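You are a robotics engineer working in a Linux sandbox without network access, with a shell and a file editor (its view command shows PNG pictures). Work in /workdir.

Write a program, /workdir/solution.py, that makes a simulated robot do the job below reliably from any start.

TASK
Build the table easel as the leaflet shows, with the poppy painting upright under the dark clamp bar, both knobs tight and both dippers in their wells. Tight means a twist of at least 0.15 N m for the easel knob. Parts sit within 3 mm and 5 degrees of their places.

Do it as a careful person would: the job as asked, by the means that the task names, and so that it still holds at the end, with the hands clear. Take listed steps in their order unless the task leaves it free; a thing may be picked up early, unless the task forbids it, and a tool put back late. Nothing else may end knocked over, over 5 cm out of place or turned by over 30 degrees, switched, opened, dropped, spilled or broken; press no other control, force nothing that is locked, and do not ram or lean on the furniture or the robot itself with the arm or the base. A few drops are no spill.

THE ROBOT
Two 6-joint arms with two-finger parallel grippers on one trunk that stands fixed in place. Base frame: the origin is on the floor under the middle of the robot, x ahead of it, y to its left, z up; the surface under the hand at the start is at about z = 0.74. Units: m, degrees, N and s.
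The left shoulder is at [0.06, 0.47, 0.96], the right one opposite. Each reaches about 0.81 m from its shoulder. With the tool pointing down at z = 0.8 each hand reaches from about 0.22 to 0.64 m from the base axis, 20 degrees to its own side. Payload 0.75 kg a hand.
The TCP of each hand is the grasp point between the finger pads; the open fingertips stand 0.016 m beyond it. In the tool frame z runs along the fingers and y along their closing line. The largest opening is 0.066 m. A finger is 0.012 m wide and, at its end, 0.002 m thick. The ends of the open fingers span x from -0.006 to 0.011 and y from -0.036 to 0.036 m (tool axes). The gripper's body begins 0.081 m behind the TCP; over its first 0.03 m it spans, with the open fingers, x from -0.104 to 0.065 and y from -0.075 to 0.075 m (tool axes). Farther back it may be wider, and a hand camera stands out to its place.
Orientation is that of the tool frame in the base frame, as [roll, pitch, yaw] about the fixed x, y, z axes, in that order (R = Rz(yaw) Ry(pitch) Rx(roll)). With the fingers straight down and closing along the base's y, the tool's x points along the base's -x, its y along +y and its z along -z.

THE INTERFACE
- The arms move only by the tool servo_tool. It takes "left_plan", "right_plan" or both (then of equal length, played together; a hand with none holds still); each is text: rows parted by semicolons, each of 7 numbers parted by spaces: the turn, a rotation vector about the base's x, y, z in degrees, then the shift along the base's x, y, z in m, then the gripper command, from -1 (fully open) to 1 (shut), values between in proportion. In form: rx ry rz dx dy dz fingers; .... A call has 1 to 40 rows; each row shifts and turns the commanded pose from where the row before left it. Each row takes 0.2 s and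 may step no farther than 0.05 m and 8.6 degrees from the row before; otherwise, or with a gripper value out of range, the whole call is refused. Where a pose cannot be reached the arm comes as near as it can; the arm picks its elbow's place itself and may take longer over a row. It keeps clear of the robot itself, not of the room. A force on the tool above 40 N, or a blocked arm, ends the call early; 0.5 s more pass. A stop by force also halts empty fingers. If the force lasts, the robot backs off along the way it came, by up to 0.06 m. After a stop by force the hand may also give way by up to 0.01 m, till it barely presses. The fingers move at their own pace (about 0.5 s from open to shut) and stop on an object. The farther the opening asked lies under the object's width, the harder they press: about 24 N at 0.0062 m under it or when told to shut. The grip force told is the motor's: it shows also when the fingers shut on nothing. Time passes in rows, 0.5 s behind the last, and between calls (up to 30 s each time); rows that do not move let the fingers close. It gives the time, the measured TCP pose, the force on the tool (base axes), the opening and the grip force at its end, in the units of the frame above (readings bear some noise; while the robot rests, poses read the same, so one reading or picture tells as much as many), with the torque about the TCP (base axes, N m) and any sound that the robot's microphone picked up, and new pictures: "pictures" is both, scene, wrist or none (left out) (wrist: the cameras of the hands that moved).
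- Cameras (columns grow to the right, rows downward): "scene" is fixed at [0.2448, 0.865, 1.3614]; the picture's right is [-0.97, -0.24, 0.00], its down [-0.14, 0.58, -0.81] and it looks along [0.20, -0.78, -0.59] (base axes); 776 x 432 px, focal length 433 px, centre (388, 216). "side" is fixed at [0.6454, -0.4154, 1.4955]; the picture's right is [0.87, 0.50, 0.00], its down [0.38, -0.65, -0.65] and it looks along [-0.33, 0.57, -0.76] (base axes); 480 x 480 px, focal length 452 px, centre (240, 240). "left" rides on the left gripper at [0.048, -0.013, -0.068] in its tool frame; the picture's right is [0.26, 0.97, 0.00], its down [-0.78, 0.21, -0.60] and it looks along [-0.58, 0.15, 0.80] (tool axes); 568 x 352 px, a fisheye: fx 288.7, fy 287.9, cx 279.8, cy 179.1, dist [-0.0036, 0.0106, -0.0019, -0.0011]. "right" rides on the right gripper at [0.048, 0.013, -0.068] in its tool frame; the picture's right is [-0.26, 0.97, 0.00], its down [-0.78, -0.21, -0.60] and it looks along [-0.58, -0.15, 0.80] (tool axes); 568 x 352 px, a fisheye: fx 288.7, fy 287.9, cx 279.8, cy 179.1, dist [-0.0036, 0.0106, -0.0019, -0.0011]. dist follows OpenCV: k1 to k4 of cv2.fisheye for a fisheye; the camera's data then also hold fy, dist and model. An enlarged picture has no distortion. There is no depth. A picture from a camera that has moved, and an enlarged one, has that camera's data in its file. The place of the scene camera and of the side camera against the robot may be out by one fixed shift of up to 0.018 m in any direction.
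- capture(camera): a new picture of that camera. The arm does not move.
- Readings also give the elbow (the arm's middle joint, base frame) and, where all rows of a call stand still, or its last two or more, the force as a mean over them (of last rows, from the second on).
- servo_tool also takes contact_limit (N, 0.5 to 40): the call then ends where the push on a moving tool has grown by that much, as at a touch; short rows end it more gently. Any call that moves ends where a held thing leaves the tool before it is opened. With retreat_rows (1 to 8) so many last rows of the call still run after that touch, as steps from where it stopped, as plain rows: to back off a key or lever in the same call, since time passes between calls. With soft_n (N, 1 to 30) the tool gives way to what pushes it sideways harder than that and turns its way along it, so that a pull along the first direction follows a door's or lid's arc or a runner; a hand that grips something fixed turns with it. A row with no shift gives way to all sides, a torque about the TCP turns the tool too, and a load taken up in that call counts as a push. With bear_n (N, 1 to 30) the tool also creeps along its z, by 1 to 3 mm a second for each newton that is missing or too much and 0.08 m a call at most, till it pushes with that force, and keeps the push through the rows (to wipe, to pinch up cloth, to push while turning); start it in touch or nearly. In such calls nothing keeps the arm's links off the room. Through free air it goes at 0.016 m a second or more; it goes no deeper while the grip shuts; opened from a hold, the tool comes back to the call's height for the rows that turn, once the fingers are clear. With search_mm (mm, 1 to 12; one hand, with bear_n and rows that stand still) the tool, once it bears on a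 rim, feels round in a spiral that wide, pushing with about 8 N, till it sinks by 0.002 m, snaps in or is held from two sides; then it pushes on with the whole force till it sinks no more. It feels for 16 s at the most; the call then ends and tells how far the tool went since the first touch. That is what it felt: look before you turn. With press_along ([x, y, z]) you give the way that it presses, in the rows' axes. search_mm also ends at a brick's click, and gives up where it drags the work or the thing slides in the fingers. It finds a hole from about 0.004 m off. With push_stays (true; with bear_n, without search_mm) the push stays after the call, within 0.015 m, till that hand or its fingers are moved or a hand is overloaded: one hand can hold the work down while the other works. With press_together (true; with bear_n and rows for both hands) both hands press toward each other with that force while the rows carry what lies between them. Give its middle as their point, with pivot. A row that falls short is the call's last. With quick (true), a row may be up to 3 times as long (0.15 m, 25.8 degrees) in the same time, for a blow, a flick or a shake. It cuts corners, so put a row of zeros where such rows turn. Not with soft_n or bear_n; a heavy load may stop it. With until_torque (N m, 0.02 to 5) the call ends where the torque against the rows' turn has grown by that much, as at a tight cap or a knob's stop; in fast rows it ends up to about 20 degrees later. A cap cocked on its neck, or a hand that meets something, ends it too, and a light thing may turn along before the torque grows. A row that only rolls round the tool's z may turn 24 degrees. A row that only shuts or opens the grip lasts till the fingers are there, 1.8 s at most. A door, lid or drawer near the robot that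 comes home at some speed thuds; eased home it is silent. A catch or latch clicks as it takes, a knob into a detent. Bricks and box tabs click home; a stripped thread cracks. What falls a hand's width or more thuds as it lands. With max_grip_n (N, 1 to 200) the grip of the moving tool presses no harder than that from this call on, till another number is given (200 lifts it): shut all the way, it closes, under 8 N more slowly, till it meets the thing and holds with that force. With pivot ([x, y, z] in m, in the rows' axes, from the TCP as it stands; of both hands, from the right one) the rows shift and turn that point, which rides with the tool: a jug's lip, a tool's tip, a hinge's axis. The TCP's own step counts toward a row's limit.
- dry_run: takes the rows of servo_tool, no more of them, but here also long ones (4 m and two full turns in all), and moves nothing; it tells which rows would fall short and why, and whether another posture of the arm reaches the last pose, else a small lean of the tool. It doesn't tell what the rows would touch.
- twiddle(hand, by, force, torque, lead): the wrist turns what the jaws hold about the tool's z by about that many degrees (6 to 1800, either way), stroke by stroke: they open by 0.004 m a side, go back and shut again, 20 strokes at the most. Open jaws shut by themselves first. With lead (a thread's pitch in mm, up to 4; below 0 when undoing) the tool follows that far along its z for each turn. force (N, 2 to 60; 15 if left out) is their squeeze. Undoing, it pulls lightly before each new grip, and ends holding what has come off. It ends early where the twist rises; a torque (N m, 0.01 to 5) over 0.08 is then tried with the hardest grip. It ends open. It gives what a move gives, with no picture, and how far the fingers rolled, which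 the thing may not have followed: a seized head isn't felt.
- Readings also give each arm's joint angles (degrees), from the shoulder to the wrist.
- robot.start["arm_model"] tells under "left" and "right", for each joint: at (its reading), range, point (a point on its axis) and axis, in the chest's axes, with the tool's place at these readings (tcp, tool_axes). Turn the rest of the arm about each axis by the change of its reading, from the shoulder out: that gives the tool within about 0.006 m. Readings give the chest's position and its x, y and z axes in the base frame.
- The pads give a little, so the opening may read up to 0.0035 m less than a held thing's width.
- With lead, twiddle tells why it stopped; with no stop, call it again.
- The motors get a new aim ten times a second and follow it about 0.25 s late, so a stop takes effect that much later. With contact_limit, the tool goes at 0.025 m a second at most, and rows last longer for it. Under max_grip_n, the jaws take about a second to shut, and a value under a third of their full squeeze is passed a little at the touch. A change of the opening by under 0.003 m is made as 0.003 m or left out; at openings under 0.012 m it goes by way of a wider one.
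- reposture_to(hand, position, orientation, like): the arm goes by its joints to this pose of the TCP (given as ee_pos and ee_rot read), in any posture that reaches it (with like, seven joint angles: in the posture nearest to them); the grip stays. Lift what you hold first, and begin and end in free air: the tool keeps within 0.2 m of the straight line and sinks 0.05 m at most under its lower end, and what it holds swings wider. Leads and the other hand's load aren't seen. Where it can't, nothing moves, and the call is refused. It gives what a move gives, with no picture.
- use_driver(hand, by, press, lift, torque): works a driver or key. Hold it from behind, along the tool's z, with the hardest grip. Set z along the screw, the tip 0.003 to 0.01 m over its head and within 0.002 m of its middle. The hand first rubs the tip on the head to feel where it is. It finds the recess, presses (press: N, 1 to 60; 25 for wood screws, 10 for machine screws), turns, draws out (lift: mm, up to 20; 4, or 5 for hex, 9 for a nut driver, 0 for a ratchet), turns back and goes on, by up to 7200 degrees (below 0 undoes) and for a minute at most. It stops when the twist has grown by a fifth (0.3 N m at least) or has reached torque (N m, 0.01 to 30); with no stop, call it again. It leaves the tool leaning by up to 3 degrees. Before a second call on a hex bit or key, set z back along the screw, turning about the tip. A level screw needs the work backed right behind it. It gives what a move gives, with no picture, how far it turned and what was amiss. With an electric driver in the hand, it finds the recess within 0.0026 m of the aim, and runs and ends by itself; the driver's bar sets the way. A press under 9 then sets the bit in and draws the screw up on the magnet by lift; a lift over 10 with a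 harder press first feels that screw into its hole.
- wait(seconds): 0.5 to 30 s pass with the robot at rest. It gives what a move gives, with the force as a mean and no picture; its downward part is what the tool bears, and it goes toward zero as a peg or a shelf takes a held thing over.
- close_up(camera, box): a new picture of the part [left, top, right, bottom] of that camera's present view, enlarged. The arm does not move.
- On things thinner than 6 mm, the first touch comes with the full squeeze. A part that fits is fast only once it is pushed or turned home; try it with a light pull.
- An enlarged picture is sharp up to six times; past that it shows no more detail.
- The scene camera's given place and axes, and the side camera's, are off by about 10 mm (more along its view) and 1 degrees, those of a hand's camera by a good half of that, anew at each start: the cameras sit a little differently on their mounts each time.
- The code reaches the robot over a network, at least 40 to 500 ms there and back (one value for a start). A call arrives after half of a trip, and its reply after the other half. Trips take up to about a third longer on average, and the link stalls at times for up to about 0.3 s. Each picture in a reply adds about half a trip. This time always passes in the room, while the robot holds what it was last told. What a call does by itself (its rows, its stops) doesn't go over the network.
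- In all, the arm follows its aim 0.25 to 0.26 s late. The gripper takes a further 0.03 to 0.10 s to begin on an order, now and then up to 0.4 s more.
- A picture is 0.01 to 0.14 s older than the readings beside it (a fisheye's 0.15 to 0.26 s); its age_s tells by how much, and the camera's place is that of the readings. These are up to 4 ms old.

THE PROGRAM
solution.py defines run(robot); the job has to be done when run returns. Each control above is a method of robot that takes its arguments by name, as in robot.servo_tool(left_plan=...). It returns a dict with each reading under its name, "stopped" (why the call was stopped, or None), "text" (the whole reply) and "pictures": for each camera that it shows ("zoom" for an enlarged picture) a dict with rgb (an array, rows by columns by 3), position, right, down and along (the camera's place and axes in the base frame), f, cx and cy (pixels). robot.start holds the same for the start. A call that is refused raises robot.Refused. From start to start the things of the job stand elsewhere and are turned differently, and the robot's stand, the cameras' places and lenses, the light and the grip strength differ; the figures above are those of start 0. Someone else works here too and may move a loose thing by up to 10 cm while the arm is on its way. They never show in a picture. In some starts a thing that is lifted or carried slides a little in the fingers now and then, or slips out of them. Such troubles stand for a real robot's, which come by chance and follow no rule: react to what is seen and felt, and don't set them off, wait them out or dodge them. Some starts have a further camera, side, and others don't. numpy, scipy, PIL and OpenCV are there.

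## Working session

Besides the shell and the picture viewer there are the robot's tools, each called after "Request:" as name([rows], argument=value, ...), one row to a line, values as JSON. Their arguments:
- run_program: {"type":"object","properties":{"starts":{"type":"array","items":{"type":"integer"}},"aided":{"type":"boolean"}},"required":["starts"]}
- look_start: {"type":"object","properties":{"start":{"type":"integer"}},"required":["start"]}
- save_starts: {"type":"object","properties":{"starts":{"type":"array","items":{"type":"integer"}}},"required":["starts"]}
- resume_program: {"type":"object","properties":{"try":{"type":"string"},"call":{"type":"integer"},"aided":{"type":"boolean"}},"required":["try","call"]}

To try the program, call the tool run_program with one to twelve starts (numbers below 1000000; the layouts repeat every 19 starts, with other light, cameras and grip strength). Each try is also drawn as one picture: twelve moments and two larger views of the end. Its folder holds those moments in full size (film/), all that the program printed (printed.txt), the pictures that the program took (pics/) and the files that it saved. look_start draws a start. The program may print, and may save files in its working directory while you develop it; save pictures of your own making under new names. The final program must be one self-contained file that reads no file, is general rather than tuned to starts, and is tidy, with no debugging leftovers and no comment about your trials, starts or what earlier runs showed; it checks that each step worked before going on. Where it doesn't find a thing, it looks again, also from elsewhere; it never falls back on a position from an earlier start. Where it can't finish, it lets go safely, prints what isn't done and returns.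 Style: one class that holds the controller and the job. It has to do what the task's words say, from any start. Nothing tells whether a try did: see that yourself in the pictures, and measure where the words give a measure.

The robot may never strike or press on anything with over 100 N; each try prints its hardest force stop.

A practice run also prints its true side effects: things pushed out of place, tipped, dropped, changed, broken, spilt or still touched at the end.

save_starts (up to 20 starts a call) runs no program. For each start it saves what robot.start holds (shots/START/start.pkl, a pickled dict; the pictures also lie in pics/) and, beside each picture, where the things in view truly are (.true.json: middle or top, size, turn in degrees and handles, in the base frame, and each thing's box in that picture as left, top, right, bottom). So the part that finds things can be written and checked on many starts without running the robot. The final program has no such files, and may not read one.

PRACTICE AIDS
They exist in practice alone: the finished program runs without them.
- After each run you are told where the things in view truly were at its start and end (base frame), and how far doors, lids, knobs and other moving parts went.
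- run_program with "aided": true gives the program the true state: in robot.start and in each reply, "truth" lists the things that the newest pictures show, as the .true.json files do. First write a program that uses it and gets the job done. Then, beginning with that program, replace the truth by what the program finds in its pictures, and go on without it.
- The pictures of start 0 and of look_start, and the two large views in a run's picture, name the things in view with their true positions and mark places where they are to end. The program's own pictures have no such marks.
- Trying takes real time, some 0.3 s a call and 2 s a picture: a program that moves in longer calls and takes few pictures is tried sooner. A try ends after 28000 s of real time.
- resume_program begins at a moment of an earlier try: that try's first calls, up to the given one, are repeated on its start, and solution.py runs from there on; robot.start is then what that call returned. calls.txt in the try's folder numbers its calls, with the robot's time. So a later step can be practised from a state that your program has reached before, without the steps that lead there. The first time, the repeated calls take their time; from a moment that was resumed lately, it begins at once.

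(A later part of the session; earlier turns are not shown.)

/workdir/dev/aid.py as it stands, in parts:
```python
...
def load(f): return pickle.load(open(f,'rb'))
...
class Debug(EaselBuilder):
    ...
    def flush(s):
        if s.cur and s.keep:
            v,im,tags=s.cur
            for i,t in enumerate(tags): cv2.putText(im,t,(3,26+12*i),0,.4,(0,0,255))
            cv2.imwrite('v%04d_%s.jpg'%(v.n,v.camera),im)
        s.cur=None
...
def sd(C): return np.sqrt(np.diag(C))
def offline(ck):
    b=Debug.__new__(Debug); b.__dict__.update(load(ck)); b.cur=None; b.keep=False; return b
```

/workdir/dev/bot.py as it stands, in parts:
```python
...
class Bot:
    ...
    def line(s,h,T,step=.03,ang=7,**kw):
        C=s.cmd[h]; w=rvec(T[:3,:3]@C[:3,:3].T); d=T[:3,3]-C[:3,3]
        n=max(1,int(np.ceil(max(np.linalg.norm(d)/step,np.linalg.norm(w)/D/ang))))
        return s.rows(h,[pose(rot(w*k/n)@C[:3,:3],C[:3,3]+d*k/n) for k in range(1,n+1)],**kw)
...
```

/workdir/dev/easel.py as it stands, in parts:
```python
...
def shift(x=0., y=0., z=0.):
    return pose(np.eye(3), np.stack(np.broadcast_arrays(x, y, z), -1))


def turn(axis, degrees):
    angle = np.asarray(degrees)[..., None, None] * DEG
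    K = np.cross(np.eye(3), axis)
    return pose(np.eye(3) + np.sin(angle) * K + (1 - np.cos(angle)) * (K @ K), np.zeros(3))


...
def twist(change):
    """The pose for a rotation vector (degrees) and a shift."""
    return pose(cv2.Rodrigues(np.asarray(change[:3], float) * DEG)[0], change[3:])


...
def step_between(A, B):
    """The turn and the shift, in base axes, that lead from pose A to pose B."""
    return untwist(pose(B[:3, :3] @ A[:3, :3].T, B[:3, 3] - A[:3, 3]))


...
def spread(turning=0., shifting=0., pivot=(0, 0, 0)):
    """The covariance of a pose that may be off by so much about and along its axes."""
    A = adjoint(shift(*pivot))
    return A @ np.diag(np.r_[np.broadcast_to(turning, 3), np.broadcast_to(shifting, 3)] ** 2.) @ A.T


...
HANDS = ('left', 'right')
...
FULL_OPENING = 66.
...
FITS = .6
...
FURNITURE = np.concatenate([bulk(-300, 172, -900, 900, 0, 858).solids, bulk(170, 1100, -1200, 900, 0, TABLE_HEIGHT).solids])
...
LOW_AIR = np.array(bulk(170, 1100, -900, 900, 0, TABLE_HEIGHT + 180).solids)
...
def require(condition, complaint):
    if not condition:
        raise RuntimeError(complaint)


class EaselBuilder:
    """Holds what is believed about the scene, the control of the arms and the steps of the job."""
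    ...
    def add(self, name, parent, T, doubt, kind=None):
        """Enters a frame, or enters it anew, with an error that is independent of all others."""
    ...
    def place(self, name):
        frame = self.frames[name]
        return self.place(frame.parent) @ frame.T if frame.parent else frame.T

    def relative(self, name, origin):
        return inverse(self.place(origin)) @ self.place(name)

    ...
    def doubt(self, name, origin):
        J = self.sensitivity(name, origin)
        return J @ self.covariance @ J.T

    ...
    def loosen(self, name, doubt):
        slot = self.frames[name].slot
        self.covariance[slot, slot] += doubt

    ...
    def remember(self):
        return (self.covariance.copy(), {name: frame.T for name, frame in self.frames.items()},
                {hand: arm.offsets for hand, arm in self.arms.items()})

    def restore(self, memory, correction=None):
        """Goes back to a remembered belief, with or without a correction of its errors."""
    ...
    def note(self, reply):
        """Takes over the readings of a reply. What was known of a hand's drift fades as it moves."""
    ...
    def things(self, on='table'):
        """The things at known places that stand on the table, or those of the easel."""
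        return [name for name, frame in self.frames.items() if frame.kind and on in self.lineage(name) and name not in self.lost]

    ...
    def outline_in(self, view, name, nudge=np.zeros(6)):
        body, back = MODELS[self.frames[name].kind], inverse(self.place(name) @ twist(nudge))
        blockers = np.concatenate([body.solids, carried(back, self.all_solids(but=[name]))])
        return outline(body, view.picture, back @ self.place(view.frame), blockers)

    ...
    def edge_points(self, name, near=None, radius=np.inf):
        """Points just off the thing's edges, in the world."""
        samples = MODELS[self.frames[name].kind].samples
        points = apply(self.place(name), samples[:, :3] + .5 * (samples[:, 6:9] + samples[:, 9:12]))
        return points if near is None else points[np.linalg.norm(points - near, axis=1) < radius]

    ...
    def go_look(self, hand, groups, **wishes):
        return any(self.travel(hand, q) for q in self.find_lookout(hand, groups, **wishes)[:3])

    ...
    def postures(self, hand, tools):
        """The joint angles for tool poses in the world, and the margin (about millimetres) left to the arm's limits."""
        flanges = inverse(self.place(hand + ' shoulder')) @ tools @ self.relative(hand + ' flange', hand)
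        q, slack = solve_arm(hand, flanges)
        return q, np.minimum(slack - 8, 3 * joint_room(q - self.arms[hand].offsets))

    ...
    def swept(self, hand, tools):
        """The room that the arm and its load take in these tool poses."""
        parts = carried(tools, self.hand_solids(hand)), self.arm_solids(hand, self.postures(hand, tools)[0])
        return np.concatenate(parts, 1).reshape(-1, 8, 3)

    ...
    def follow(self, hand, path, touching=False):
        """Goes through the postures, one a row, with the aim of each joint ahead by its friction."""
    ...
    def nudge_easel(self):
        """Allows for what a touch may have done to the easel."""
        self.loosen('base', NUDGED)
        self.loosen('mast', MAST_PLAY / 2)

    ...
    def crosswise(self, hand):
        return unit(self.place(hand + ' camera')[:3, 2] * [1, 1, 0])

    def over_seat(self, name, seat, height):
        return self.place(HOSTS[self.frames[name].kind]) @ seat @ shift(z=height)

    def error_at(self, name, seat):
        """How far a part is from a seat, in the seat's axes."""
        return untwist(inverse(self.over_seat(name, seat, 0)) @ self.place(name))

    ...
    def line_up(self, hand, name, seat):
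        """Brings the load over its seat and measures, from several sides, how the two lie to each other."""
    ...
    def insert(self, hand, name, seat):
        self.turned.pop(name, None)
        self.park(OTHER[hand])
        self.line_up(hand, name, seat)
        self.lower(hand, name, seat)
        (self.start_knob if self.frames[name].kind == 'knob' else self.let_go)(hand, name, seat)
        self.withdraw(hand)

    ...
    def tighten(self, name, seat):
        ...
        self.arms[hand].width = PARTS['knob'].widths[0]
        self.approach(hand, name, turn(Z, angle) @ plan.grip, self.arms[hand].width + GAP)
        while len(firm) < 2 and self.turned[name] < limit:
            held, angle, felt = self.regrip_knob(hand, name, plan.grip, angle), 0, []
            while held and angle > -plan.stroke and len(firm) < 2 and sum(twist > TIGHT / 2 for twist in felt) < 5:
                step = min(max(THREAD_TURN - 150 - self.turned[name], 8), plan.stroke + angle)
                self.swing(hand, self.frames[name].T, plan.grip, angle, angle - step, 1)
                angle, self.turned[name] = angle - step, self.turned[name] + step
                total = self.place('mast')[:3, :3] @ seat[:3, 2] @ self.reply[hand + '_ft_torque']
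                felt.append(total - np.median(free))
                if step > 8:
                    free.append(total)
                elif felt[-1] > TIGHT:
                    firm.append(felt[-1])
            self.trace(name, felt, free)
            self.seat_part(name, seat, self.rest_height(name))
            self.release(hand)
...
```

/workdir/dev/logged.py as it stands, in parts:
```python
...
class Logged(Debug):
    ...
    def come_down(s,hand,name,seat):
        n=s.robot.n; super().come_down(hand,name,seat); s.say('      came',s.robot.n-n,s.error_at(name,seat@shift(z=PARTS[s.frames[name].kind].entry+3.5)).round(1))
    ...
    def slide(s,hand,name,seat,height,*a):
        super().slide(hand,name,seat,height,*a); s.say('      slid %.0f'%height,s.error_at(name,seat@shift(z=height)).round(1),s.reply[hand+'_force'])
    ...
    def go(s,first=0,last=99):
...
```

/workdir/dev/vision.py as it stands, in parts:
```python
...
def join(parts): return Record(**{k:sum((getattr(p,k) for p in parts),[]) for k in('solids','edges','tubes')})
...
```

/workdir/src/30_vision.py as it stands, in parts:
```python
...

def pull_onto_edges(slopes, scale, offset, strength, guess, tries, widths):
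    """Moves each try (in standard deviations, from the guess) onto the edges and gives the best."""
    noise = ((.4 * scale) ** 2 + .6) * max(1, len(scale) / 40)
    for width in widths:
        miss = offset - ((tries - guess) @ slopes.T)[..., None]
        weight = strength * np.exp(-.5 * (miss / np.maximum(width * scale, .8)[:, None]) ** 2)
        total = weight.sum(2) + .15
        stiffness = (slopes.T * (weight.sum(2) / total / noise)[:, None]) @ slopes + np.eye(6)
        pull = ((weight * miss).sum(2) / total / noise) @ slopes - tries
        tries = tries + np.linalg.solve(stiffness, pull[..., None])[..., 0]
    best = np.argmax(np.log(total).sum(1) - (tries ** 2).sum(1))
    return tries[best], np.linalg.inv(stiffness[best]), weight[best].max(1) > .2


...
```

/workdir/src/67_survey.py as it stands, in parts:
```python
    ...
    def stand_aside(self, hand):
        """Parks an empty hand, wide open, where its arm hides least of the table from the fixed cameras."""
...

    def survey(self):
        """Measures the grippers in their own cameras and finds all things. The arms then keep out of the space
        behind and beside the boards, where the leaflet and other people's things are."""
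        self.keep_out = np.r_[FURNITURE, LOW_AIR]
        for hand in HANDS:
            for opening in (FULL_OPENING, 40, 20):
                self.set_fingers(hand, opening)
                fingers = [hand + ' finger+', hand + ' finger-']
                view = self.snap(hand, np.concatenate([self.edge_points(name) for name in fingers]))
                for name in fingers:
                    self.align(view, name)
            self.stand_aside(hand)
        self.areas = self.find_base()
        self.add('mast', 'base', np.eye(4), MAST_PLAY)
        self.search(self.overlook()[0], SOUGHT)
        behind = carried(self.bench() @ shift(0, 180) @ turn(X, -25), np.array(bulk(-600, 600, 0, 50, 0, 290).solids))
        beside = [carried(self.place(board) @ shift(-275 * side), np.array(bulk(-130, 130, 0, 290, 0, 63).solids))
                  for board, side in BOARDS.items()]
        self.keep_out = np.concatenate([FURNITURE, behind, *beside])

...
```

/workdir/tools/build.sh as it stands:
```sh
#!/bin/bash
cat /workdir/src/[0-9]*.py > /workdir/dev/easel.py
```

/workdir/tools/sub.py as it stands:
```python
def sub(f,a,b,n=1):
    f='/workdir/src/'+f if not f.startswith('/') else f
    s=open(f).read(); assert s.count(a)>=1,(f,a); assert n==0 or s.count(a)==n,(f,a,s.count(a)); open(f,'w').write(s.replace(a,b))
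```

```bash
cd /workdir && ls runs/*/views.pk | wc -l; nproc; python3 - <<'E'
import sys; sys.path.insert(0,'tools')
from sub import sub
sub('67_survey.py','''    def survey(self):
        """Measures the grippers in their own cameras and finds all things. The arms then keep out of the space
        behind and beside the boards, where the leaflet and other people's things are."""
        self.keep_out = np.r_[FURNITURE, LOW_AIR]
        for hand in HANDS:
            for opening in (FULL_OPENING, 40, 20):
                self.set_fingers(hand, opening)
                fingers = [hand + ' finger+', hand + ' finger-']
                view = self.snap(hand, np.concatenate([self.edge_points(name) for name in fingers]))
                for name in fingers:
                    self.align(view, name)
            self.stand_aside(hand)
''','''    def calibrate(self, hand):
        """Measures where a hand's camera sits, by the fingers: first by their dark shape, then by their edges."""
        fingers, camera, fits = [hand + ' finger+', hand + ' finger-'], self.frames[hand + ' camera'], []
        for opening in (FULL_OPENING, 40, 20):
            self.set_fingers(hand, opening)
            view = self.snap(hand)
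            for reach in () if fits else (7, 5, 3, 1.5):
                moves = self.random.normal(size=(2000, 3)) * self.random.uniform(0, 1.5 * reach, (2000, 1))
                darkness = sum(contrast(view.tones, self.outline_in(view, name), moves, reach / 4) for name in fingers)
                self.add(view.frame, hand, shift(*-moves[np.argmax(darkness)]) @ camera.T, spread(.5, 2))
                camera = self.frames[view.frame]
            fits += [self.align(view, name) or 0 for name in fingers]
        return np.median(fits) >= FITS

    def survey(self):
        """Measures the grippers in their own cameras and finds all things. The arms then keep out of the space
        behind and beside the boards, where the leaflet and other people's things are."""
        self.keep_out = np.r_[FURNITURE, LOW_AIR]
        for hand in HANDS:
            self.calibrate(hand)
            self.stand_aside(hand)
''')
sub('30_vision.py','''def pull_onto_edges(''','''def contrast(tones, line, moves, margin):
    """For each shift of a thing, how much lighter the picture is just outside its outline than just inside."""
    def light(side):
        uv = line.uv + (moves @ line.slopes[:, 3:].T + side * margin * line.scale)[..., None] * line.normal
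        return cv2.remap(tones[..., 0], np.float32(uv - .5), None, cv2.INTER_LINEAR, borderMode=cv2.BORDER_REPLICATE)
    return np.clip(light(1) - light(-1), -1, 1) @ line.rim


def pull_onto_edges(''')
E
tools/build.sh
cat > dev/cal1.py <<'E'
from aid import *
from multiprocessing import Pool
class Off(Debug):
    keep=False
    def __init__(s,d):
        class R: start=d['start']; Refused=Exception
        EaselBuilder.__init__(s,R); s.d=d; s.k=0; s.cur=None; s.fits=[]
    def set_fingers(s,h,o): pass
    def snap(s,h,*a):
        c,p,r=s.d['views'][s.k]; s.k+=1; assert c==h; s.note(r); s.last=EaselBuilder.view(s,c,p); return s.last
    def align(s,v,n,*a):
        r=EaselBuilder.align(s,v,n,*a); s.fits.append(r or 0); return r
def one(f):
    d=load(f); b=Off(d); out=[]; ck=os.path.dirname(f)+'/ck_s0.pk'
    if not os.path.exists(ck): return f+' no ck'
    old=offline(ck)
    for h in HANDS:
        n=b.frames[h+' camera'].T; b.fits=[]; ok=b.calibrate(h)
        out.append('%s %s %s %s'%(ok,step_between(n,b.frames[h+' camera'].T)[3:].round(1),step_between(old.frames[h+' camera'].T,b.frames[h+' camera'].T)[3:].round(1),np.round(b.fits,2)))
    return f.split('/')[-2]+' '+'\n            '.join(out)
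if __name__=='__main__':
    fs={f.split('/')[-2].split('_')[1]:f for f in sorted(glob.glob('/workdir/runs/*/views.pk'))}
    for r in Pool(4).imap(one,list(fs.values())): print(r)
E
cd dev && time python3 cal1.py
```

```text
59
2
027_start0 True [-4.9  2.4  3.1] [ 0.  -0.   0.1] [0.96 1.   0.96 0.92 0.88 1.  ]
            True [-9.3 -0.5  6.7] [-0.  -0.1  0.1] [0.96 0.92 0.96 0.96 1.   0.96]
027_start1 True [-2.4  1.1 -3.6] [0. 0. 0.] [0.92 0.92 0.96 0.96 0.96 1.  ]
            True [ 2.9 -0.9 -4.7] [ 0.   0.1 -0.2] [0.96 0.96 0.92 0.96 0.89 0.96]
027_start15 True [-1.3  0.9  5.6] [-0. -0.  0.] [1.   0.96 0.92 1.   1.   1.  ]
            True [-1.9 -5.  -3.7] [ 0.  -0.  -0.1] [0.96 0.79 0.96 0.92 1.   0.96]
025_start16 True [  7.3  -1.2 -16.1] [ 2.1 -2.9 -6.6] [0.88 0.96 0.92 0.96 0.92 0.94]
            True [-5.7 -7.4  8.9] [-0.  -0.1  0.1] [0.92 0.96 0.92 0.96 0.96 0.96]
025_start17 True [  5.9   0.1 -10.2] [ 0.2 -0.2 -0.3] [0.96 0.88 0.92 0.96 0.96 1.  ]
            True [ 2.8  2.5 -3.7] [ 0.1 -0.2 -0.1] [0.96 0.92 0.92 0.96 1.   0.96]
027_start2 True [-1.  -1.5  1.2] [ 0.  -0.1  0.2] [0.84 0.88 0.92 0.96 0.96 1.  ]
            True [-2.6 -5.3  5.8] [ 0.  -0.2  0.2] [0.79 0.96 1.   0.96 1.   1.  ]
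027_start3 True [ 0.6 -2.6 -5.8] [-0.1  0.1 -0.2] [0.92 1.   0.96 0.96 0.92 1.  ]
            True [ 6.5  1.3 -5. ] [ 0.2 -0.1 -0.2] [1.   0.96 1.   0.92 0.94 0.96]
027_start5 True [ 0.5 -1.9  5.8] [-0.   0.2  0. ] [0.84 0.88 0.88 0.96 1.   1.  ]
            True [-5.   3.3 -0.8] [-0.  -0.   0.1] [0.96 0.92 0.96 0.96 0.93 1.  ]
027_start7 True [-4.6 -0.4 -2.6] [-0.1  0.1 -0.1] [0.92 0.88 0.92 0.96 0.96 1.  ]
            True [ 6.3  6.  -3.8] [ 0.2 -0.  -0.2] [0.92 0.92 1.   0.84 0.93 0.84]
027_start8 True [ 1.2  6.4 -7.7] [ 0.2 -0.  -0.1] [0.96 0.96 0.88 0.96 0.96 0.88]
            True [ 2.2  4.4 -0.6] [-0.1  0.1 -0. ] [1.   0.88 0.96 0.88 0.   1.  ]
027_start9 True [-1.7 -7.7  9.2] [-0.1 -0.   0.3] [1.   1.   0.96 1.   0.96 1.  ]
            True [-2.   4.8  1.4] [-0.  -0.2 -0.2] [0.96 0.96 0.84 0.96 0.   1.  ]
027_start11 True [ 4.6 -0.9 -6.2] [ 0.1  0.2 -0.3] [0.92 0.8  0.84 0.96 0.92 1.  ]
            True [-4.3 -3.3  8.6] [ 0.  -0.1  0.2] [1.   0.92 1.   0.92 1.   0.88]
028_start23 True [ 0.1 -0.2 -5.5] [ 0.1 -0.  -0.1] [0.96 0.96 0.96 0.96 0.96 0.94]
            True [-4.7 -1.6  5.4] [ 0.  -0.1  0.2] [0.96 0.96 0.96 0.96 1.   0.96]
028_start25 True [-5.2  6.1  2.6] [-0.   0.1  0.2] [0.92 0.96 0.96 0.96 0.96 0.96]
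            True [ 7.2 -3.3 -0.5] [ 0.   0.  -0.1] [0.96 0.92 0.96 0.96 0.95 1.  ]
028_start26 True [ 8.   3.  -6.2] [ 0.1 -0.  -0.3] [0.96 1.   0.96 0.96 1.   0.95]
            True [ 0.2 -1.5 -3.5] [ 0.1 -0.  -0.2] [0.96 0.88 0.96 0.96 1.   0.96]
028_start27 True [0.7 2.4 5.2] [ 0.1 -0.   0.2] [0.96 0.96 0.88 0.92 0.84 1.  ]
            True [ 2.  -2.5  4.6] [-0.  -0.1  0. ] [1.   0.96 1.   0.96 0.95 1.  ]
028_start28 True [ 1.3 -3.   1.3] [-0.1 -0.1  0. ] [0.92 0.84 0.96 0.92 0.96 1.  ]
            True [ 1.7 -5.3 -3. ] [ 0.1 -0.2 -0.2] [0.96 0.96 0.96 0.92 0.96 1.  ]
028_start29 True [-0.6  5.7 -1.3] [ 0.1 -0.   0.1] [0.96 0.96 0.96 0.96 1.   0.96]
            True [ -0.2   0.7 -10.6] [ 0.1 -0.2 -0.4] [0.96 0.92 0.87 0.96 0.79 0.96]
028_start31 True [-4.4  2.7 -3.7] [-0.  -0.1  0. ] [0.92 0.96 0.96 0.96 0.96 1.  ]
            True [ 3.2 -3.1 -7.8] [ 0.1 -0.3 -0.3] [0.96 0.92 0.92 0.88 0.95 0.88]
028_start32 True [ 2.   0.8 -6.4] [ 0.  -0.2 -0.2] [0.92 0.96 0.96 0.96 0.83 1.  ]
            True [ 0.1  7.8 -6. ] [-0.   0.   0.1] [0.96 0.88 1.   0.79 1.   0.88]
028_start33 True [-3.   3.7  4.5] [-0.1 -0.   0.2] [0.88 0.92 0.96 1.   1.   1.  ]
            True [ 5.2 -2.9 -8.2] [ 0.1  0.1 -0.2] [0.92 0.88 0.96 0.96 1.   1.  ]
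029_start35 True [ 4.5 -0.7  1.3] [ 0.  0. -0.] [0.84 1.   1.   0.96 0.96 1.  ]
            True [-0.8  1.8 -5.1] [ 0.  -0.2 -0.2] [0.96 0.83 0.96 0.88 0.75 0.96]
028_start36 True [ 4.3 -3.4 -7. ] [ 0.2  0.  -0.2] [0.84 0.96 0.84 0.96 0.96 1.  ]
            True [ 1.3 -7.8 -0. ] [-0.1  0.   0. ] [0.96 0.96 1.   0.92 0.96 1.  ]
028_start37 True [-3.7  4.6 -4. ] [ 0.1  0.  -0. ] [0.88 0.96 0.92 0.96 0.92 0.9 ]
            True [ 6.4  3.6 -8.6] [ 0.2  0.1 -0.2] [1.   0.88 0.96 0.96 1.   0.92]
033_start42 True [ 5.   2.1 -0.9] [-0.  -0.1  0. ] [0.96 0.88 0.88 1.   1.   1.  ]
            True [-4.4  2.4  2.7] [-0.1  0.   0.1] [0.96 0.88 0.96 0.96 1.   0.96]
033_start44 True [ 6.  -2.4 -9.8] [ 0.2 -0.  -0.8] [0.96 0.83 0.96 0.96 0.88 1.  ]
            True [ 4.  -6.  -0.1] [-0.  -0.   0.1] [0.96 0.92 0.96 0.96 0.92 1.  ]
033_start45 True [-2.1  2.7  3.8] [-0.1  0.   0.1] [0.96 1.   0.96 0.92 0.96 0.95]
            True [-0.5 -0.7 -0.7] [ 0.  -0.1 -0.1] [0.96 0.96 0.84 0.92 1.   0.92]
033_start46 True [ 0.6  1.  -6.4] [-0.  -0.2 -0.1] [0.92 0.92 0.96 0.88 0.96 1.  ]
            True [-0.5 -4.6 -1.9] [ 0.  -0.1  0. ] [0.96 0.92 0.96 0.96 0.96 1.  ]
033_start47 True [ 3.6 -1.1  8.2] [-0.1  0.   0.4] [1.   0.88 0.92 0.96 0.92 1.  ]
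            True [ 5.1  6.5 -3.3] [ 0.2 -0.1 -0.1] [0.92 0.92 1.   0.88 0.   0.88]
033_start48 True [-0.7 -3.  -8.2] [ 0.  -0.1 -0.2] [0.92 0.96 0.96 0.96 0.96 1.  ]
            True [ 5.1 -2.2 -4.6] [ 0.1 -0.2 -0.1] [1.   0.96 0.92 0.96 1.   0.88]
033_start50 True [-0.6  3.  -4.6] [ 0.1 -0.  -0.1] [0.96 0.96 0.96 0.92 0.96 1.  ]
            True [-7.   3.5 -1.2] [-0.  -0.1  0.2] [0.96 0.92 0.81 0.96 0.   0.96]
033_start51 True [-4.9  6.5 11.7] [-0.2 -0.2  0.5] [0.96 0.96 0.96 1.   1.   0.96]
            True [ 6.8  2.1 -6.7] [ 0.2 -0.1 -0.4] [1.   0.96 0.96 0.96 1.   0.96]
033_start52 True [-0.4  0.8  8.5] [-0.1 -0.1  0.2] [0.76 0.96 0.88 0.92 1.   0.84]
            True [-0.3  5.2  4. ] [0.1 0.1 0.2] [1.   0.84 0.96 0.96 0.   0.92]
033_start54 True [ 0.8 -5.5  1.9] [-0.  -0.1  0.1] [0.88 1.   0.92 1.   0.96 1.  ]
            True [0.3 1.9 3.2] [ 0.  -0.2 -0. ] [0.96 0.96 0.96 0.92 0.94 1.  ]
033_start55 True [10.8 -1.8 -2.1] [ 0.1  0.  -0. ] [0.96 0.96 1.   0.96 0.92 1.  ]
            True [-7.3 -5.  12.4] [-0.1 -0.1  0.2] [1.   0.88 1.   0.92 1.   0.92]
033_start56 True [-0.3  2.8  9. ] [-0.1 -0.   0.1] [0.84 1.   0.88 0.96 0.88 1.  ]
            True [ 2.5  1.3 -3. ] [ 0.1  0.1 -0.1] [0.96 0.96 0.76 0.96 0.94 0.96]
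044_start57 True [0.9 7.8 3.2] [-0.1  0.   0.2] [0.96 0.92 0.8  0.8  0.96 0.96]
            True [ 3.6  4.1 -5.7] [ 0.2 -0.1 -0.3] [0.96 0.88 0.96 0.88 0.93 0.92]
044_start58 True [-4.6  3.7  2.3] [-0.   0.1  0.1] [0.96 0.96 0.92 0.92 0.92 1.  ]
            True [ 1.3  2.2 -7.2] [ 0.1 -0.1 -0.3] [0.88 0.88 0.96 0.92 0.81 0.92]
044_start59 True [ 0.4 -4.6  3.2] [-0.  -0.   0.1] [0.92 0.92 0.92 0.96 0.88 0.  ]
            True [-0.3  1.1 -4.4] [ 0.1 -0.1 -0.2] [0.83 0.88 1.   0.92 0.94 0.92]
044_start60 True [-1.3 -0.   3.1] [-0.  -0.1  0.1] [0.96 0.96 0.96 0.96 0.92 1.  ]
            True [-0.3  2.8 -3.8] [-0.1 -0.2 -0.1] [0.92 0.88 0.92 0.88 0.88 0.92]
044_start62 True [2.9 0.4 2.9] [0.1 0.1 0.1] [0.96 1.   0.96 0.96 1.   1.  ]
            True [ 2.1 -2.8  2.2] [ 0.1 -0.2  0.1] [0.96 0.88 0.96 1.   1.   0.96]
044_start63 True [11.  -2.6 -7.9] [ 0.2  0.  -0.4] [0.96 0.96 0.96 0.96 0.96 1.  ]
            True [-5.3 -5.1  5.9] [-0.   0.   0.2] [0.96 0.92 0.92 0.96 0.96 1.  ]
044_start65 True [ -4.6  -3.4 -12.4] [  2.7   0.8 -16.7] [0.92 0.96 0.92 1.   0.96 0.  ]
            True [ 5.6 -0.4 -5. ] [ 0.1 -0.3 -0.3] [0.92 0.88 0.96 0.96 1.   0.92]
044_start68 True [ 0.9  2.1 -6.3] [ 0.   0.  -0.1] [0.96 0.96 0.88 0.92 0.83 1.  ]
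            True [ 2.7 -1.2 -1.1] [ 0.1 -0.1 -0.1] [0.96 0.92 0.92 0.96 1.   0.96]
044_start70 True [-2.5 -0.1  0.4] [-0.  0.  0.] [0.96 0.96 0.96 0.96 0.96 1.  ]
            True [ 2.5  9.7 -3.8] [ 0.1  0.3 -0.2] [0.96 0.84 0.94 0.96 0.93 0.92]
044_start72 True [-0.  -0.9 -5.3] [ 0.1  0.  -0.1] [0.96 0.92 0.83 0.96 0.96 1.  ]
            True [-3.7  6.   0.8] [-0.1  0.  -0. ] [0.96 0.92 1.   0.88 0.   0.92]
044_start73 True [-2.2 -4.5  8.1] [-0.   0.   0.1] [0.88 0.88 0.92 0.96 1.   0.  ]
            True [ 9.7 -0.  -5.9] [ 0.1 -0.3 -0.4] [0.96 0.96 0.96 0.96 0.82 0.96]
044_start74 True [-0.2 -0.3 -3.1] [ 0.1  0.  -0. ] [0.92 0.92 0.96 0.96 0.96 1.  ]
            True [  8.3   1.8 -10.5] [ 0.3  0.1 -0.5] [0.96 0.92 0.96 0.96 1.   1.  ]
real	0m7.712s
user	0m12.900s
sys	0m1.494s
```

```bash
cd /workdir && cat > dev/cal2.py <<'E'
from cal1 import *
def one(f):
    d=load(f); out=[]; ref=None
    for k in range(5):
        b=Off(d); rng=np.random.default_rng(k+hash(f)%1000); Ts=[]
        for i,h in enumerate(HANDS):
            c=b.frames[h+' camera']
            if k: e=rng.normal(size=3)*[7,7,12]; c.T=ref[i]@twist(np.r_[rng.normal(size=3)*.5,e])
            b.fits=[]; ok=b.calibrate(h); Ts.append(b.frames[h+' camera'].T)
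            if k:
                m=step_between(ref[i],Ts[i])
                if np.linalg.norm(m[3:])>2.5 or not ok: out.append('%s %s %s %s %s'%(f.split('/')[-2],e.round(),ok,m.round(1),np.round(b.fits,2)))
        ref=ref or Ts
    return out
if __name__=='__main__':
    fs={f.split('/')[-2].split('_')[1]:f for f in sorted(glob.glob('/workdir/runs/*/views.pk'))}
    for r in Pool(2).imap(one,list(fs.values())):
        for l in r: print(l)
    print(len(fs)*8)
E
cd dev && time python3 cal2.py
```

```text
025_start17 [  3.  -1. -28.] False [  0.2   0.4   0.9   6.4   4.3 -16.2] [0.22 0.75 0.29 0.29 0.22 0.14]
025_start17 [  1.  -4. -29.] False [  0.8   0.1   1.7  11.4   8.5 -26.6] [0.23 0.78 0.1  0.27 0.1  0.1 ]
027_start5 [  1.  -1. -23.] True [ 0.1  0.1  0.6  1.5  0.1 -2.9] [0.8  0.16 0.92 0.2  1.   1.  ]
027_start7 [  3.  15. -23.] False [ -0.4  -0.3   1.    6.9   4.1 -17.6] [0.3  0.91 0.09 0.27 0.32 0.11]
027_start8 [-31.   5. -15.] False [ -1.   -0.2  -0.2   5.  -34.4  13.6] [0.32 0.   0.32 0.33 0.23 0.4 ]
028_start25 [ -4.   3. -25.] False [  0.6   0.3  -0.3   5.2  -5.7 -15.2] [0.96 0.04 0.29 0.13 0.26 0.  ]
028_start29 [  4.  -1. -18.] False [ -0.    0.3   0.6  -5.1   1.6 -28. ] [0.36 0.25 0.38 0.27 0.   0.53]
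028_start33 [ 11.  10. -10.] False [  0.5   0.7   0.2   6.1  -2.5 -16.3] [0.96 0.29 0.5  0.12 0.23 0.21]
033_start48 [-10.   2. -22.] False [  0.8   0.1  -0.5   8.7  -9.7 -24.2] [0.81 0.   0.38 0.   0.25 0.  ]
044_start58 [  4. -12. -27.] False [  0.7   0.5  -0.1   8.9  -3.  -23.5] [0.86 0.13 0.27 0.19 0.19 0.18]
044_start59 [ -2.   6. -27.] False [ -1.2  -0.1  -0.6  16.7  13.5 -38.6] [0.21 0.57 0.08 0.59 0.   0.59]
044_start68 [20. -3. 28.] False [  0.    0.4  -0.1 -12.7  11.8  29.9] [0.71 0.05 0.08 0.13 0.17 0.17]
044_start70 [ -8. -10. -27.] False [  0.2   0.   -0.3  10.1  -2.3 -22.4] [0.96 0.21 0.2  0.08 0.   0.12]
384
real	0m29.664s
user	0m54.455s
sys	0m3.511s
```

```bash
cd /workdir && python3 - <<'E'
import sys; sys.path.insert(0,'tools')
from sub import sub
sub('67_survey.py','(7, 5, 3, 1.5)','(8, 8, 5, 3, 1.5)')
sub('67_survey.py','''            self.calibrate(hand)
            self.stand_aside(hand)
''','''            calibrated = self.calibrate(hand)
            self.stand_aside(hand)
            require(calibrated, f'the {hand} camera could not make out its fingers')
''')
E
tools/build.sh; cat solution.py; cat runs/045_start62/{log,printed}.txt 2>/dev/null | cut -c1-160 | head -60; grep -n -E "STEP 6|came|slid|lowered|etback" runs/044_start62/printed.txt | cut -c1-150 | head -40
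```

```text
import sys; sys.path.insert(0,'/workdir/dev')
from logged import *
class L(Logged):
    def peek(s,hand,name,seat,tag):
        m=s.remember(); e0=s.error_at(name,seat); w=OTHER[hand]
        spot=s.over_seat(name,seat,36)[:3,3]
        v=s.snap(w,s.edge_points('base',spot,40)); s.align(v,'base'); s.loosen(name,spread(.3,3)); r=s.align(v,name); s.flush()
        s.say('   peek',tag,r,e0.round(1),s.error_at(name,seat).round(1),s.arms[hand].read.round(1)); s.restore(m)
    def come_down(s,hand,name,seat):
        s.peek(hand,name,seat,'hover'); super().come_down(hand,name,seat); s.peek(hand,name,seat,'down')
    def slide(s,hand,name,seat,height,*a):
        super().slide(hand,name,seat,height,*a)
        if height>10: s.peek(hand,name,seat,'slid')
    attempts=2
def run(robot):
    b=L(robot,'/workdir/runs/044_start62/ck_s5.pk'); b.go(6,6)
[104] STEP 6 fitting the post
[104] pick post 2 left skew 0 merit 2.89 [ -0.   5. 130.] [ 0.   -0.94 -0.34]
[118]   closed [-0.1  0.  -0.2  0.5  0.5 -0.2] [ 0.2  0.  -0.1  0.6  0.1 -0.4] 14.9 marks 17
[121]   load kept [ 0.2  0.  -0.1  0.6  0.1 -0.4] blur 5.3 14.9
[124]   load kept [ 0.2  0.  -0.1  0.6  0.1 -0.4] blur 6.5 14.9
[126]   load kept [ 0.2  0.  -0.1  0.6  0.1 -0.4] blur 7.5 14.9
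[129]   inspect True [0.67 0.34 1.15 1.01 1.89 0.94]
[132]   inspect True [0.39 0.27 0.81 0.51 0.63 0.72]
[134]    peek hover 0.8571428571428571 [ 0.6  0.8 -0.3 -2.5  1.5 49.1] [ 0.7  0.9 -0.1 -2.9  1.2 49.1] [  19.1   42.1   80.7   91.9   69.8 -124.4]
[137]   load kept [0.6 0.2 0.2 1.  0.3 0.1] blur 2.8 14.9
[141]       came 7 [-0.1 -0.1 -0.2 -0.  -0.6  0.9]
[143]    peek down 0.95 [-0.1 -0.1 -0.2 -0.  -0.6 40.4] [ 0.  -0.1  0.2 -0.  -1.1 40.5] [  19.3   43.2   81.    93.5   69.7 -127.1]
[144]       slid 33 [ 0.  -0.  -0.1 -0.3 -0.6  0.9] [-5.6, 3.9, 2.0]
[146]    peek slid 0.875 [ 0.  -0.  -0.1 -0.3 -0.6 33.9] [ 0.2 -0.   0.3  0.1 -0.8 33.7] [  19.5   44.    80.9   93.7   69.3 -127.6]
[147]       slid 26 [-0.4 -0.4  0.2  1.9 -2.5  6.1] [-4.9, 3.8, 4.4]
[149]    peek slid 0.7142857142857143 [-0.4 -0.4  0.2  1.9 -2.5 32.1] [ 0.3 -0.3 -0.  -0.1 -0.7 27.1] [  19.7   44.9   80.9   94.6   69.4 -129.1]
[151]   load kept [0.6 0.2 0.2 1.  0.3 0.1] blur 3.9 14.9
[152]       slid 17 [-0.3 -0.3 -0.   1.3 -2.2  1.5] [-8.5, 3.1, 2.7]
[154]    peek slid 0.9166666666666666 [-0.3 -0.3 -0.   1.3 -2.2 18.5] [ 0.8  0.1  0.1  0.4  0.2 18.1] [  19.9   46.2   80.3   95.    69.4 -129.6]
[155]       slid 8 [-0.8 -0.2  0.4  2.4 -3.9  8.6] [-4.8, 3.4, 6.7]
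[156]       slid 11 [-0.7 -0.2  0.3  1.3 -2.8  3.8] [3.7, -1.6, 2.0]
[158]    peek slid 0.8461538461538461 [-0.7 -0.2  0.3  1.3 -2.8 14.3] [ 0.6 -0.   0.2  0.1 -0.  13.5] [  19.9   46.6   80.7   95.8   69.3 -130.6]
[159]       slid 4 [-0.5 -0.1  0.3  1.  -2.5  5.4] [-8.4, 3.5, 4.3]
[160]       slid -2 [-0.9  0.   0.3  2.5 -4.  10.8] [-9.6, 6.4, 8.5]
[160]   lowered [-0.9  0.   0.3  2.5 -4.   8.6] [-9.6, 6.4, 8.5]
[167]   inspect True [0.52 0.28 0.5  0.42 0.85 1.15]
[167]   seated True [ 0.  -0.1 -0.1 -0.1  0.   0.6]
== s6 call 167 t=337 cpu=2
ALL DONE
ALL DONE
40:[104] STEP 6 fitting the post
49:[140]       came 10 [-0.2 -0.2 -0.  -0.7 -0.2  1.6]
50:[141]       slid 33 [-0.3  0.6  0.4 -1.8 -1.   1.3] [-8.4, 4.5, 5.3]
51:[142]       slid 26 [-0.9  0.6  0.8  0.2 -3.8  8. ] [-8.5, 4.2, 8.9]
53:[145]       slid 54 [-0.1  1.   0.2 -3.2  0.8 -5.8] [8.2, -4.0, -3.1]
54:[145]   lowered [-0.1  1.   0.2 -3.2  0.8 48.2] [8.2, -4.0, -3.1]
55:Setback: the post 2 caught on its way down
63:[180]       came 11 [ 0.3  0.1 -0.1 -0.5  0.4  0.3]
64:[181]       slid 33 [-0.4 -0.3  0.1  1.4 -1.7  2.9] [-6.2, 3.6, 2.6]
65:[182]       slid 26 [-0.9 -0.5  0.4  3.4 -3.7  9.6] [-5.0, 3.9, 7.0]
67:[185]       slid 54 [-0.2 -0.1  0.5  2.2  1.  -4.3] [7.8, -3.3, -4.4]
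68:[185]   lowered [-0.2 -0.1  0.5  2.2  1.  49.7] [7.8, -3.3, -4.4]
69:Setback: the post 2 caught on its way down
77:[215]       came 6 [ 0.1  0.  -0.   0.2  0.2 -1.1]
78:[216]       slid 33 [ 0.2 -0.1 -0.1  0.4  0.7  0. ] [-6.2, 3.0, 2.8]
79:[217]       slid 26 [-0.3  0.2  0.3  1.4 -1.5  6.6] [-9.6, 5.0, 6.4]
81:[220]       slid 17 [-1.4 -0.   0.5  2.9 -6.4 14.7] [-6.7, 3.8, 11.3]
82:[221]       slid 54 [ 0.1  0.4  0.2 -0.6  1.8 -4.1] [7.2, -2.9, -3.9]
83:[221]   lowered [ 0.1  0.4  0.2 -0.6  1.8 49.9] [7.2, -2.9, -3.9]
84:Setback: the post 2 caught on its way down
93:[267]       came 19 [-0.  -0.2 -0.1 -0.4 -0.6  0.9]
94:[268]       slid 33 [-0.2  0.3  0.2 -0.5 -0.6  0.6] [-8.8, 3.3, 3.4]
95:[269]       slid 26 [-0.9  0.4  0.4  0.9 -2.7  7.4] [-9.1, 4.7, 7.9]
97:[272]       slid 17 [-1.5  0.1  0.6  3.4 -5.7 16.3] [-8.9, 5.0, 13.5]
98:[273]       slid 54 [ 0.2  0.5 -0.  -1.1  0.  -5.6] [9.7, -2.3, -3.8]
99:[273]   lowered [ 0.2  0.5 -0.  -1.1  0.  48.4] [9.7, -2.3, -3.8]
100:Setback: the post 2 caught on its way down
105:Setback: the post 2 does not stand where it was put
```

```bash
cd /workdir && cat > solution.py <<'E'
import sys; sys.path.insert(0,'/workdir/dev')
from logged import *
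class L(Logged):
    def quiet(s,*a): pass
    def lag(s,name,seat,h): return s.error_at(name,seat@shift(z=h))[5]
    def wig(s,hand,name,seat,h,mode):
        g=s.relative(hand,name); top=s.over_seat(name,seat,h)
        if mode=='wait': s.note(s.robot.wait(seconds=1.5)); return
        if mode=='yaw': moves=turn(Z,[0,1.5,3,3,1.5,0,-1.5,-3,-3,-1.5,0,1,0])
        if mode=='circle':
            a=np.arange(10)*45*DEG; r=np.r_[0,[2]*8,0]; moves=shift(r*np.cos(a),r*np.sin(a))
        s.follow(hand,s.postures(hand,top@moves@g)[0],touching=True)
    def lower(s,hand,name,seat):
        say=s.say; s.say=s.quiet
        for off in ([0,0,0],[2,0,0],[-2,0,0],[0,1.2,0],[0,-1.2,0],[0,0,1.2],[0,0,-1.2]):
          for mode in ('wait','yaw','circle'):
            st=seat@shift(off[1],off[2])@turn(Z,off[0])
            try: s.come_down(hand,name,st)
            except RuntimeError: continue
            e=s.error_at(name,seat).round(1); out=[]
            for h in (33,26,17):
                s.slide(hand,name,st,h); l=s.lag(name,st,h); out.append('%.1f'%l)
                if l>3.5:
                    s.wig(hand,name,st,h,mode); l=s.lag(name,st,h); out[-1]+='>%.1f'%l
                if l>8: break
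            b0=s.place('base')
            s.slide(hand,name,st,54,4); s.nudge_easel(); s.line_up(hand,name,seat)
            say(off,mode,e,out,step_between(b0,s.place('base')).round(1)[2:5])
        s.say=say
        super().lower(hand,name,seat)
    attempts=1
def run(robot):
    b=L(robot,'/workdir/runs/044_start62/ck_s5.pk'); b.go(6,6)
E
```

```text
(no output)
```

Request:
resume_program(try="044_start62", call=104)

```text
start 62: the program ran to its end; ended at 680 s after 338 calls; force stops 0; side effects: easel post0 is still touched; picture: runs/046_start62/film.png
truly, at the start (base frame, m): easel base middle [0.57, 0.032, 0.773], turned -92.0 degrees; easel post middle [0.505, 0.395, 0.773], turned -90.0 degrees; water dipper middle [0.382, -0.166, 0.769], turned 64.0 degrees; easel post middle [0.505, 0.345, 0.773], turned -90.0 degrees; water dipper middle [0.396, -0.263, 0.769], turned -86.0 degrees; easel ledge middle [0.466, -0.213, 0.776], turned -86.0 degrees; poppy painting middle [0.643, -0.202, 0.824], turned -86.0 degrees; easel clamp bar middle [0.587, -0.195, 0.765], turned -98.0 degrees; easel head rail middle [0.505, 0.285, 0.772], turned 0.0 degrees; easel knob middle [0.387, 0.157, 0.749], turned -68.0 degrees; easel knob middle [0.615, 0.217, 0.758], turned -90.0 degrees; easel parts board middle [0.508, -0.211, 0.759], turned -86.0 degrees; easel parts board middle [0.505, 0.305, 0.752], turned -90.0 degrees
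truly, at the end (base frame, m): easel base middle [0.457, 0.076, 0.795], turned 3.0 degrees; easel post middle [0.525, 0.109, 0.942], turned -177.0 degrees; water dipper middle [0.382, -0.166, 0.769], turned 64.0 degrees; easel post middle [0.505, 0.345, 0.773], turned -90.0 degrees; water dipper middle [0.396, -0.263, 0.769], turned -86.0 degrees; easel ledge middle [0.466, -0.213, 0.776], turned -86.0 degrees; poppy painting middle [0.643, -0.202, 0.824], turned -86.0 degrees; easel clamp bar middle [0.587, -0.195, 0.765], turned -98.0 degrees; easel head rail middle [0.505, 0.285, 0.772], turned 0.0 degrees; easel knob middle [0.377, 0.261, 0.758], turned -133.0 degrees; easel knob middle [0.615, 0.217, 0.758], turned -90.0 degrees; easel parts board middle [0.505, 0.305, 0.752], turned -90.0 degrees; easel leaflet middle [0.82, 0.011, 0.873], turned -89.0 degrees; easel parts board middle [0.508, -0.211, 0.759], turned -86.0 degrees
the post 2 and its place could not be seen together | _pickle.PicklingError: Can't pickle <class '<run_path>.L'>: import of
```

```bash
cd /workdir && cat runs/046_start62/log.txt | cut -c1-160
```

```text
[104] STEP 6 fitting the post
[104] pick post 2 left skew 0 merit 2.89 [ -0.   5. 130.] [ 0.   -0.94 -0.34]
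[117]   closed [-0.  -0.2 -0.3 -1.3 -0.  -1.4] [-0.  -0.6 -0.2 -1.2  0.2 -1.6] 14.9 marks 17
[120]   load kept [-0.  -0.6 -0.2 -1.2  0.2 -1.6] blur 5.3 14.9
[123]   load kept [-0.  -0.6 -0.2 -1.2  0.2 -1.6] blur 6.5 14.9
[125]   load kept [-0.  -0.6 -0.2 -1.2  0.2 -1.6] blur 7.5 14.9
[128]   inspect True [0.68 0.34 1.16 1.   1.88 0.96]
[131]   inspect True [0.41 0.27 0.85 0.57 0.67 0.76]
[153] [0, 0, 0] wait [ 0.1  0.1  0.   0.   0.4 37.8] ['-1.5', '4.9>4.5', '0.8'] [ 0.2 -0.1  0.4]
[192] [0, 0, 0] yaw [-0.1 -0.1  0.   0.2 -0.5 40.6] ['3.4', '10.0>9.9'] [-0.  -0.   0.3]
[224] [0, 0, 0] circle [ 0.1 -0.4 -0.2  0.6  0.1 41.4] ['0.7', '1.6', '1.2'] [ 0.1 -0.5  0. ]
[248] [2, 0, 0] wait [-0.1 -0.1  1.9  0.7 -0.7 39.7] ['2.3', '9.2>9.2'] [0.  0.  0.1]
[271] [2, 0, 0] yaw [-0.  -0.   2.   0.5  0.6 39. ] ['0.1', '6.5>6.2', '14.8>13.9'] [ 0.  -0.1  0.3]
[298] [2, 0, 0] circle [ 0.1 -0.2  1.7 -0.2 -0.1 38.9] ['1.0', '6.4>6.6', '15.4>15.2'] [-0.  -0.2  0.3]
[332] [-2, 0, 0] wait [ 0.1 -0.3 -2.   0.1  0.4 41.5] ['-1.2', '-1.4', '0.4'] [ 0.2 -0.1  0.1]
[360] [-2, 0, 0] yaw [-0.1  0.1 -1.9 -0.1  0.1 39.2] ['1.3', '7.5>7.6', '16.7>16.4'] [ 0.  -0.  -0.2]
[383] [-2, 0, 0] circle [-0.   0.2 -2.  -0.6 -0.  38. ] ['1.5', '8.2>8.0', '16.6>16.3'] [-0.  -0.5 -0.2]
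[406] [0, 1.2, 0] wait [-0.   0.2  0.1  1.1  0.1 39. ] ['1.5', '5.6>5.5', '14.0>13.8'] [0.  0.4 0.2]
Setback: the post 2 and its place could not be seen together
Traceback (most recent call last):
  File "/workdir/dev/logged.py", line 91, in go
    s.say('STEP',i,what); ok=s.persist(step,*args,attempts=s.attempts); s.checkpoint('s%d'%i)
                                                                        ~~~~~~~~~~~~^^^^^^^^^
  File "/workdir/dev/aid.py", line 71, in checkpoint
    pickle.dump(d,open(f'ck_{tag}.pk','wb')); print(f'== {tag} call {s.calls} t={s.reply["time_s"]:.0f} cpu={time.process_time():.0f}')
    ~~~~~~~~~~~^^^^^^^^^^^^^^^^^^^^^^^^^^^^^
_pickle.PicklingError: Can't pickle <class '<run_path>.L'>: import of module '<run_path>' failed
```

```bash
cd /workdir && cat > solution.py <<'E'
import sys; sys.path.insert(0,'/workdir/dev')
from logged import *
class L(Logged):
    def quiet(s,*a): pass
    def checkpoint(s,t): pass
    def lag(s,name,seat,h): return s.error_at(name,seat@shift(z=h))[5]
    def peek(s,hand,name,seat,tag):
        m=s.remember(); e0=s.error_at(name,seat); w=OTHER[hand]
        spot=s.over_seat(name,seat,36)[:3,3]; k=s.keep; s.flush()
        v=s.snap(w,s.edge_points('base',spot,25),6); cv2.imwrite('z%04d_%s.png'%(s.robot.n,tag),cv2.cvtColor(v.picture['rgb'],cv2.COLOR_RGB2BGR))
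        v=s.snap(w,np.r_[s.edge_points('base',spot,130),s.edge_points(name,spot,130)])
        s.align(v,'base'); s.loosen(name,spread(2,3)); r=s.align(v,name); s.flush()
        print(s.robot.n,'   peek',tag,'%.2f'%(r or 0),e0.round(1),s.error_at(name,seat).round(1),sd(s.doubt(name,'base')).round(1),s.reply[hand+'_force'],s.reply[hand+'_ft_torque'],s.arms[hand].opening); s.restore(m)
    def lower(s,hand,name,seat):
        say=s.say; s.say=s.quiet
        for off in ([2,0,0],[-2,0,0],[0,0,0],[0,0,0]):
            st=seat@shift(off[1],off[2])@turn(Z,off[0])
            spot=s.over_seat(name,seat,36)[:3,3]
            s.go_look(OTHER[hand],[s.edge_points('base',spot,25),s.edge_points(name,spot,60)],distance=(130,200),across=s.crosswise(OTHER[hand]),avoid=s.swept(hand,s.over_seat(name,seat,np.linspace(54,0,4))@s.relative(hand,name)))
            s.come_down(hand,name,st)
            print('---',off); s.peek(hand,name,seat,'over')
            for h in (33,26,17):
                s.slide(hand,name,st,h); l=s.lag(name,st,h); s.peek(hand,name,seat,'h%d'%h)
                if l>7: break
            s.slide(hand,name,st,54,4); s.nudge_easel(); s.line_up(hand,name,seat)
        s.say=say
        super().lower(hand,name,seat)
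    attempts=1
def run(robot):
    b=L(robot,'/workdir/runs/044_start62/ck_s5.pk'); b.go(6,6)
E
```

```text
(no output)
```

Request:
resume_program(try="044_start62", call=104)

```text
start 62: the program ran to its end; ended at 495 s after 204 calls; force stops 0; side effects: none; picture: runs/047_start62/film.png
truly, at the start (base frame, m): easel base middle [0.57, 0.032, 0.773], turned -92.0 degrees; easel post middle [0.505, 0.395, 0.773], turned -90.0 degrees; water dipper middle [0.382, -0.166, 0.769], turned 64.0 degrees; easel post middle [0.505, 0.345, 0.773], turned -90.0 degrees; water dipper middle [0.396, -0.263, 0.769], turned -86.0 degrees; easel ledge middle [0.466, -0.213, 0.776], turned -86.0 degrees; poppy painting middle [0.643, -0.202, 0.824], turned -86.0 degrees; easel clamp bar middle [0.587, -0.195, 0.765], turned -98.0 degrees; easel head rail middle [0.505, 0.285, 0.772], turned 0.0 degrees; easel knob middle [0.387, 0.157, 0.749], turned -68.0 degrees; easel knob middle [0.615, 0.217, 0.758], turned -90.0 degrees; easel parts board middle [0.508, -0.211, 0.759], turned -86.0 degrees; easel parts board middle [0.505, 0.305, 0.752], turned -90.0 degrees
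truly, at the end (base frame, m): easel base middle [0.452, 0.069, 0.773], turned 0.0 degrees; easel post middle [0.527, 0.1, 0.896], turned -180.0 degrees; water dipper middle [0.382, -0.166, 0.769], turned 64.0 degrees; easel post middle [0.505, 0.345, 0.773], turned -90.0 degrees; water dipper middle [0.396, -0.263, 0.769], turned -86.0 degrees; easel ledge middle [0.466, -0.213, 0.776], turned -86.0 degrees; poppy painting middle [0.643, -0.202, 0.824], turned -86.0 degrees; easel clamp bar middle [0.587, -0.195, 0.765], turned -98.0 degrees; easel head rail middle [0.505, 0.285, 0.772], turned 0.0 degrees; easel knob middle [0.377, 0.261, 0.758], turned -133.0 degrees; easel knob middle [0.615, 0.217, 0.758], turned -90.0 degrees
ALL DONE
```

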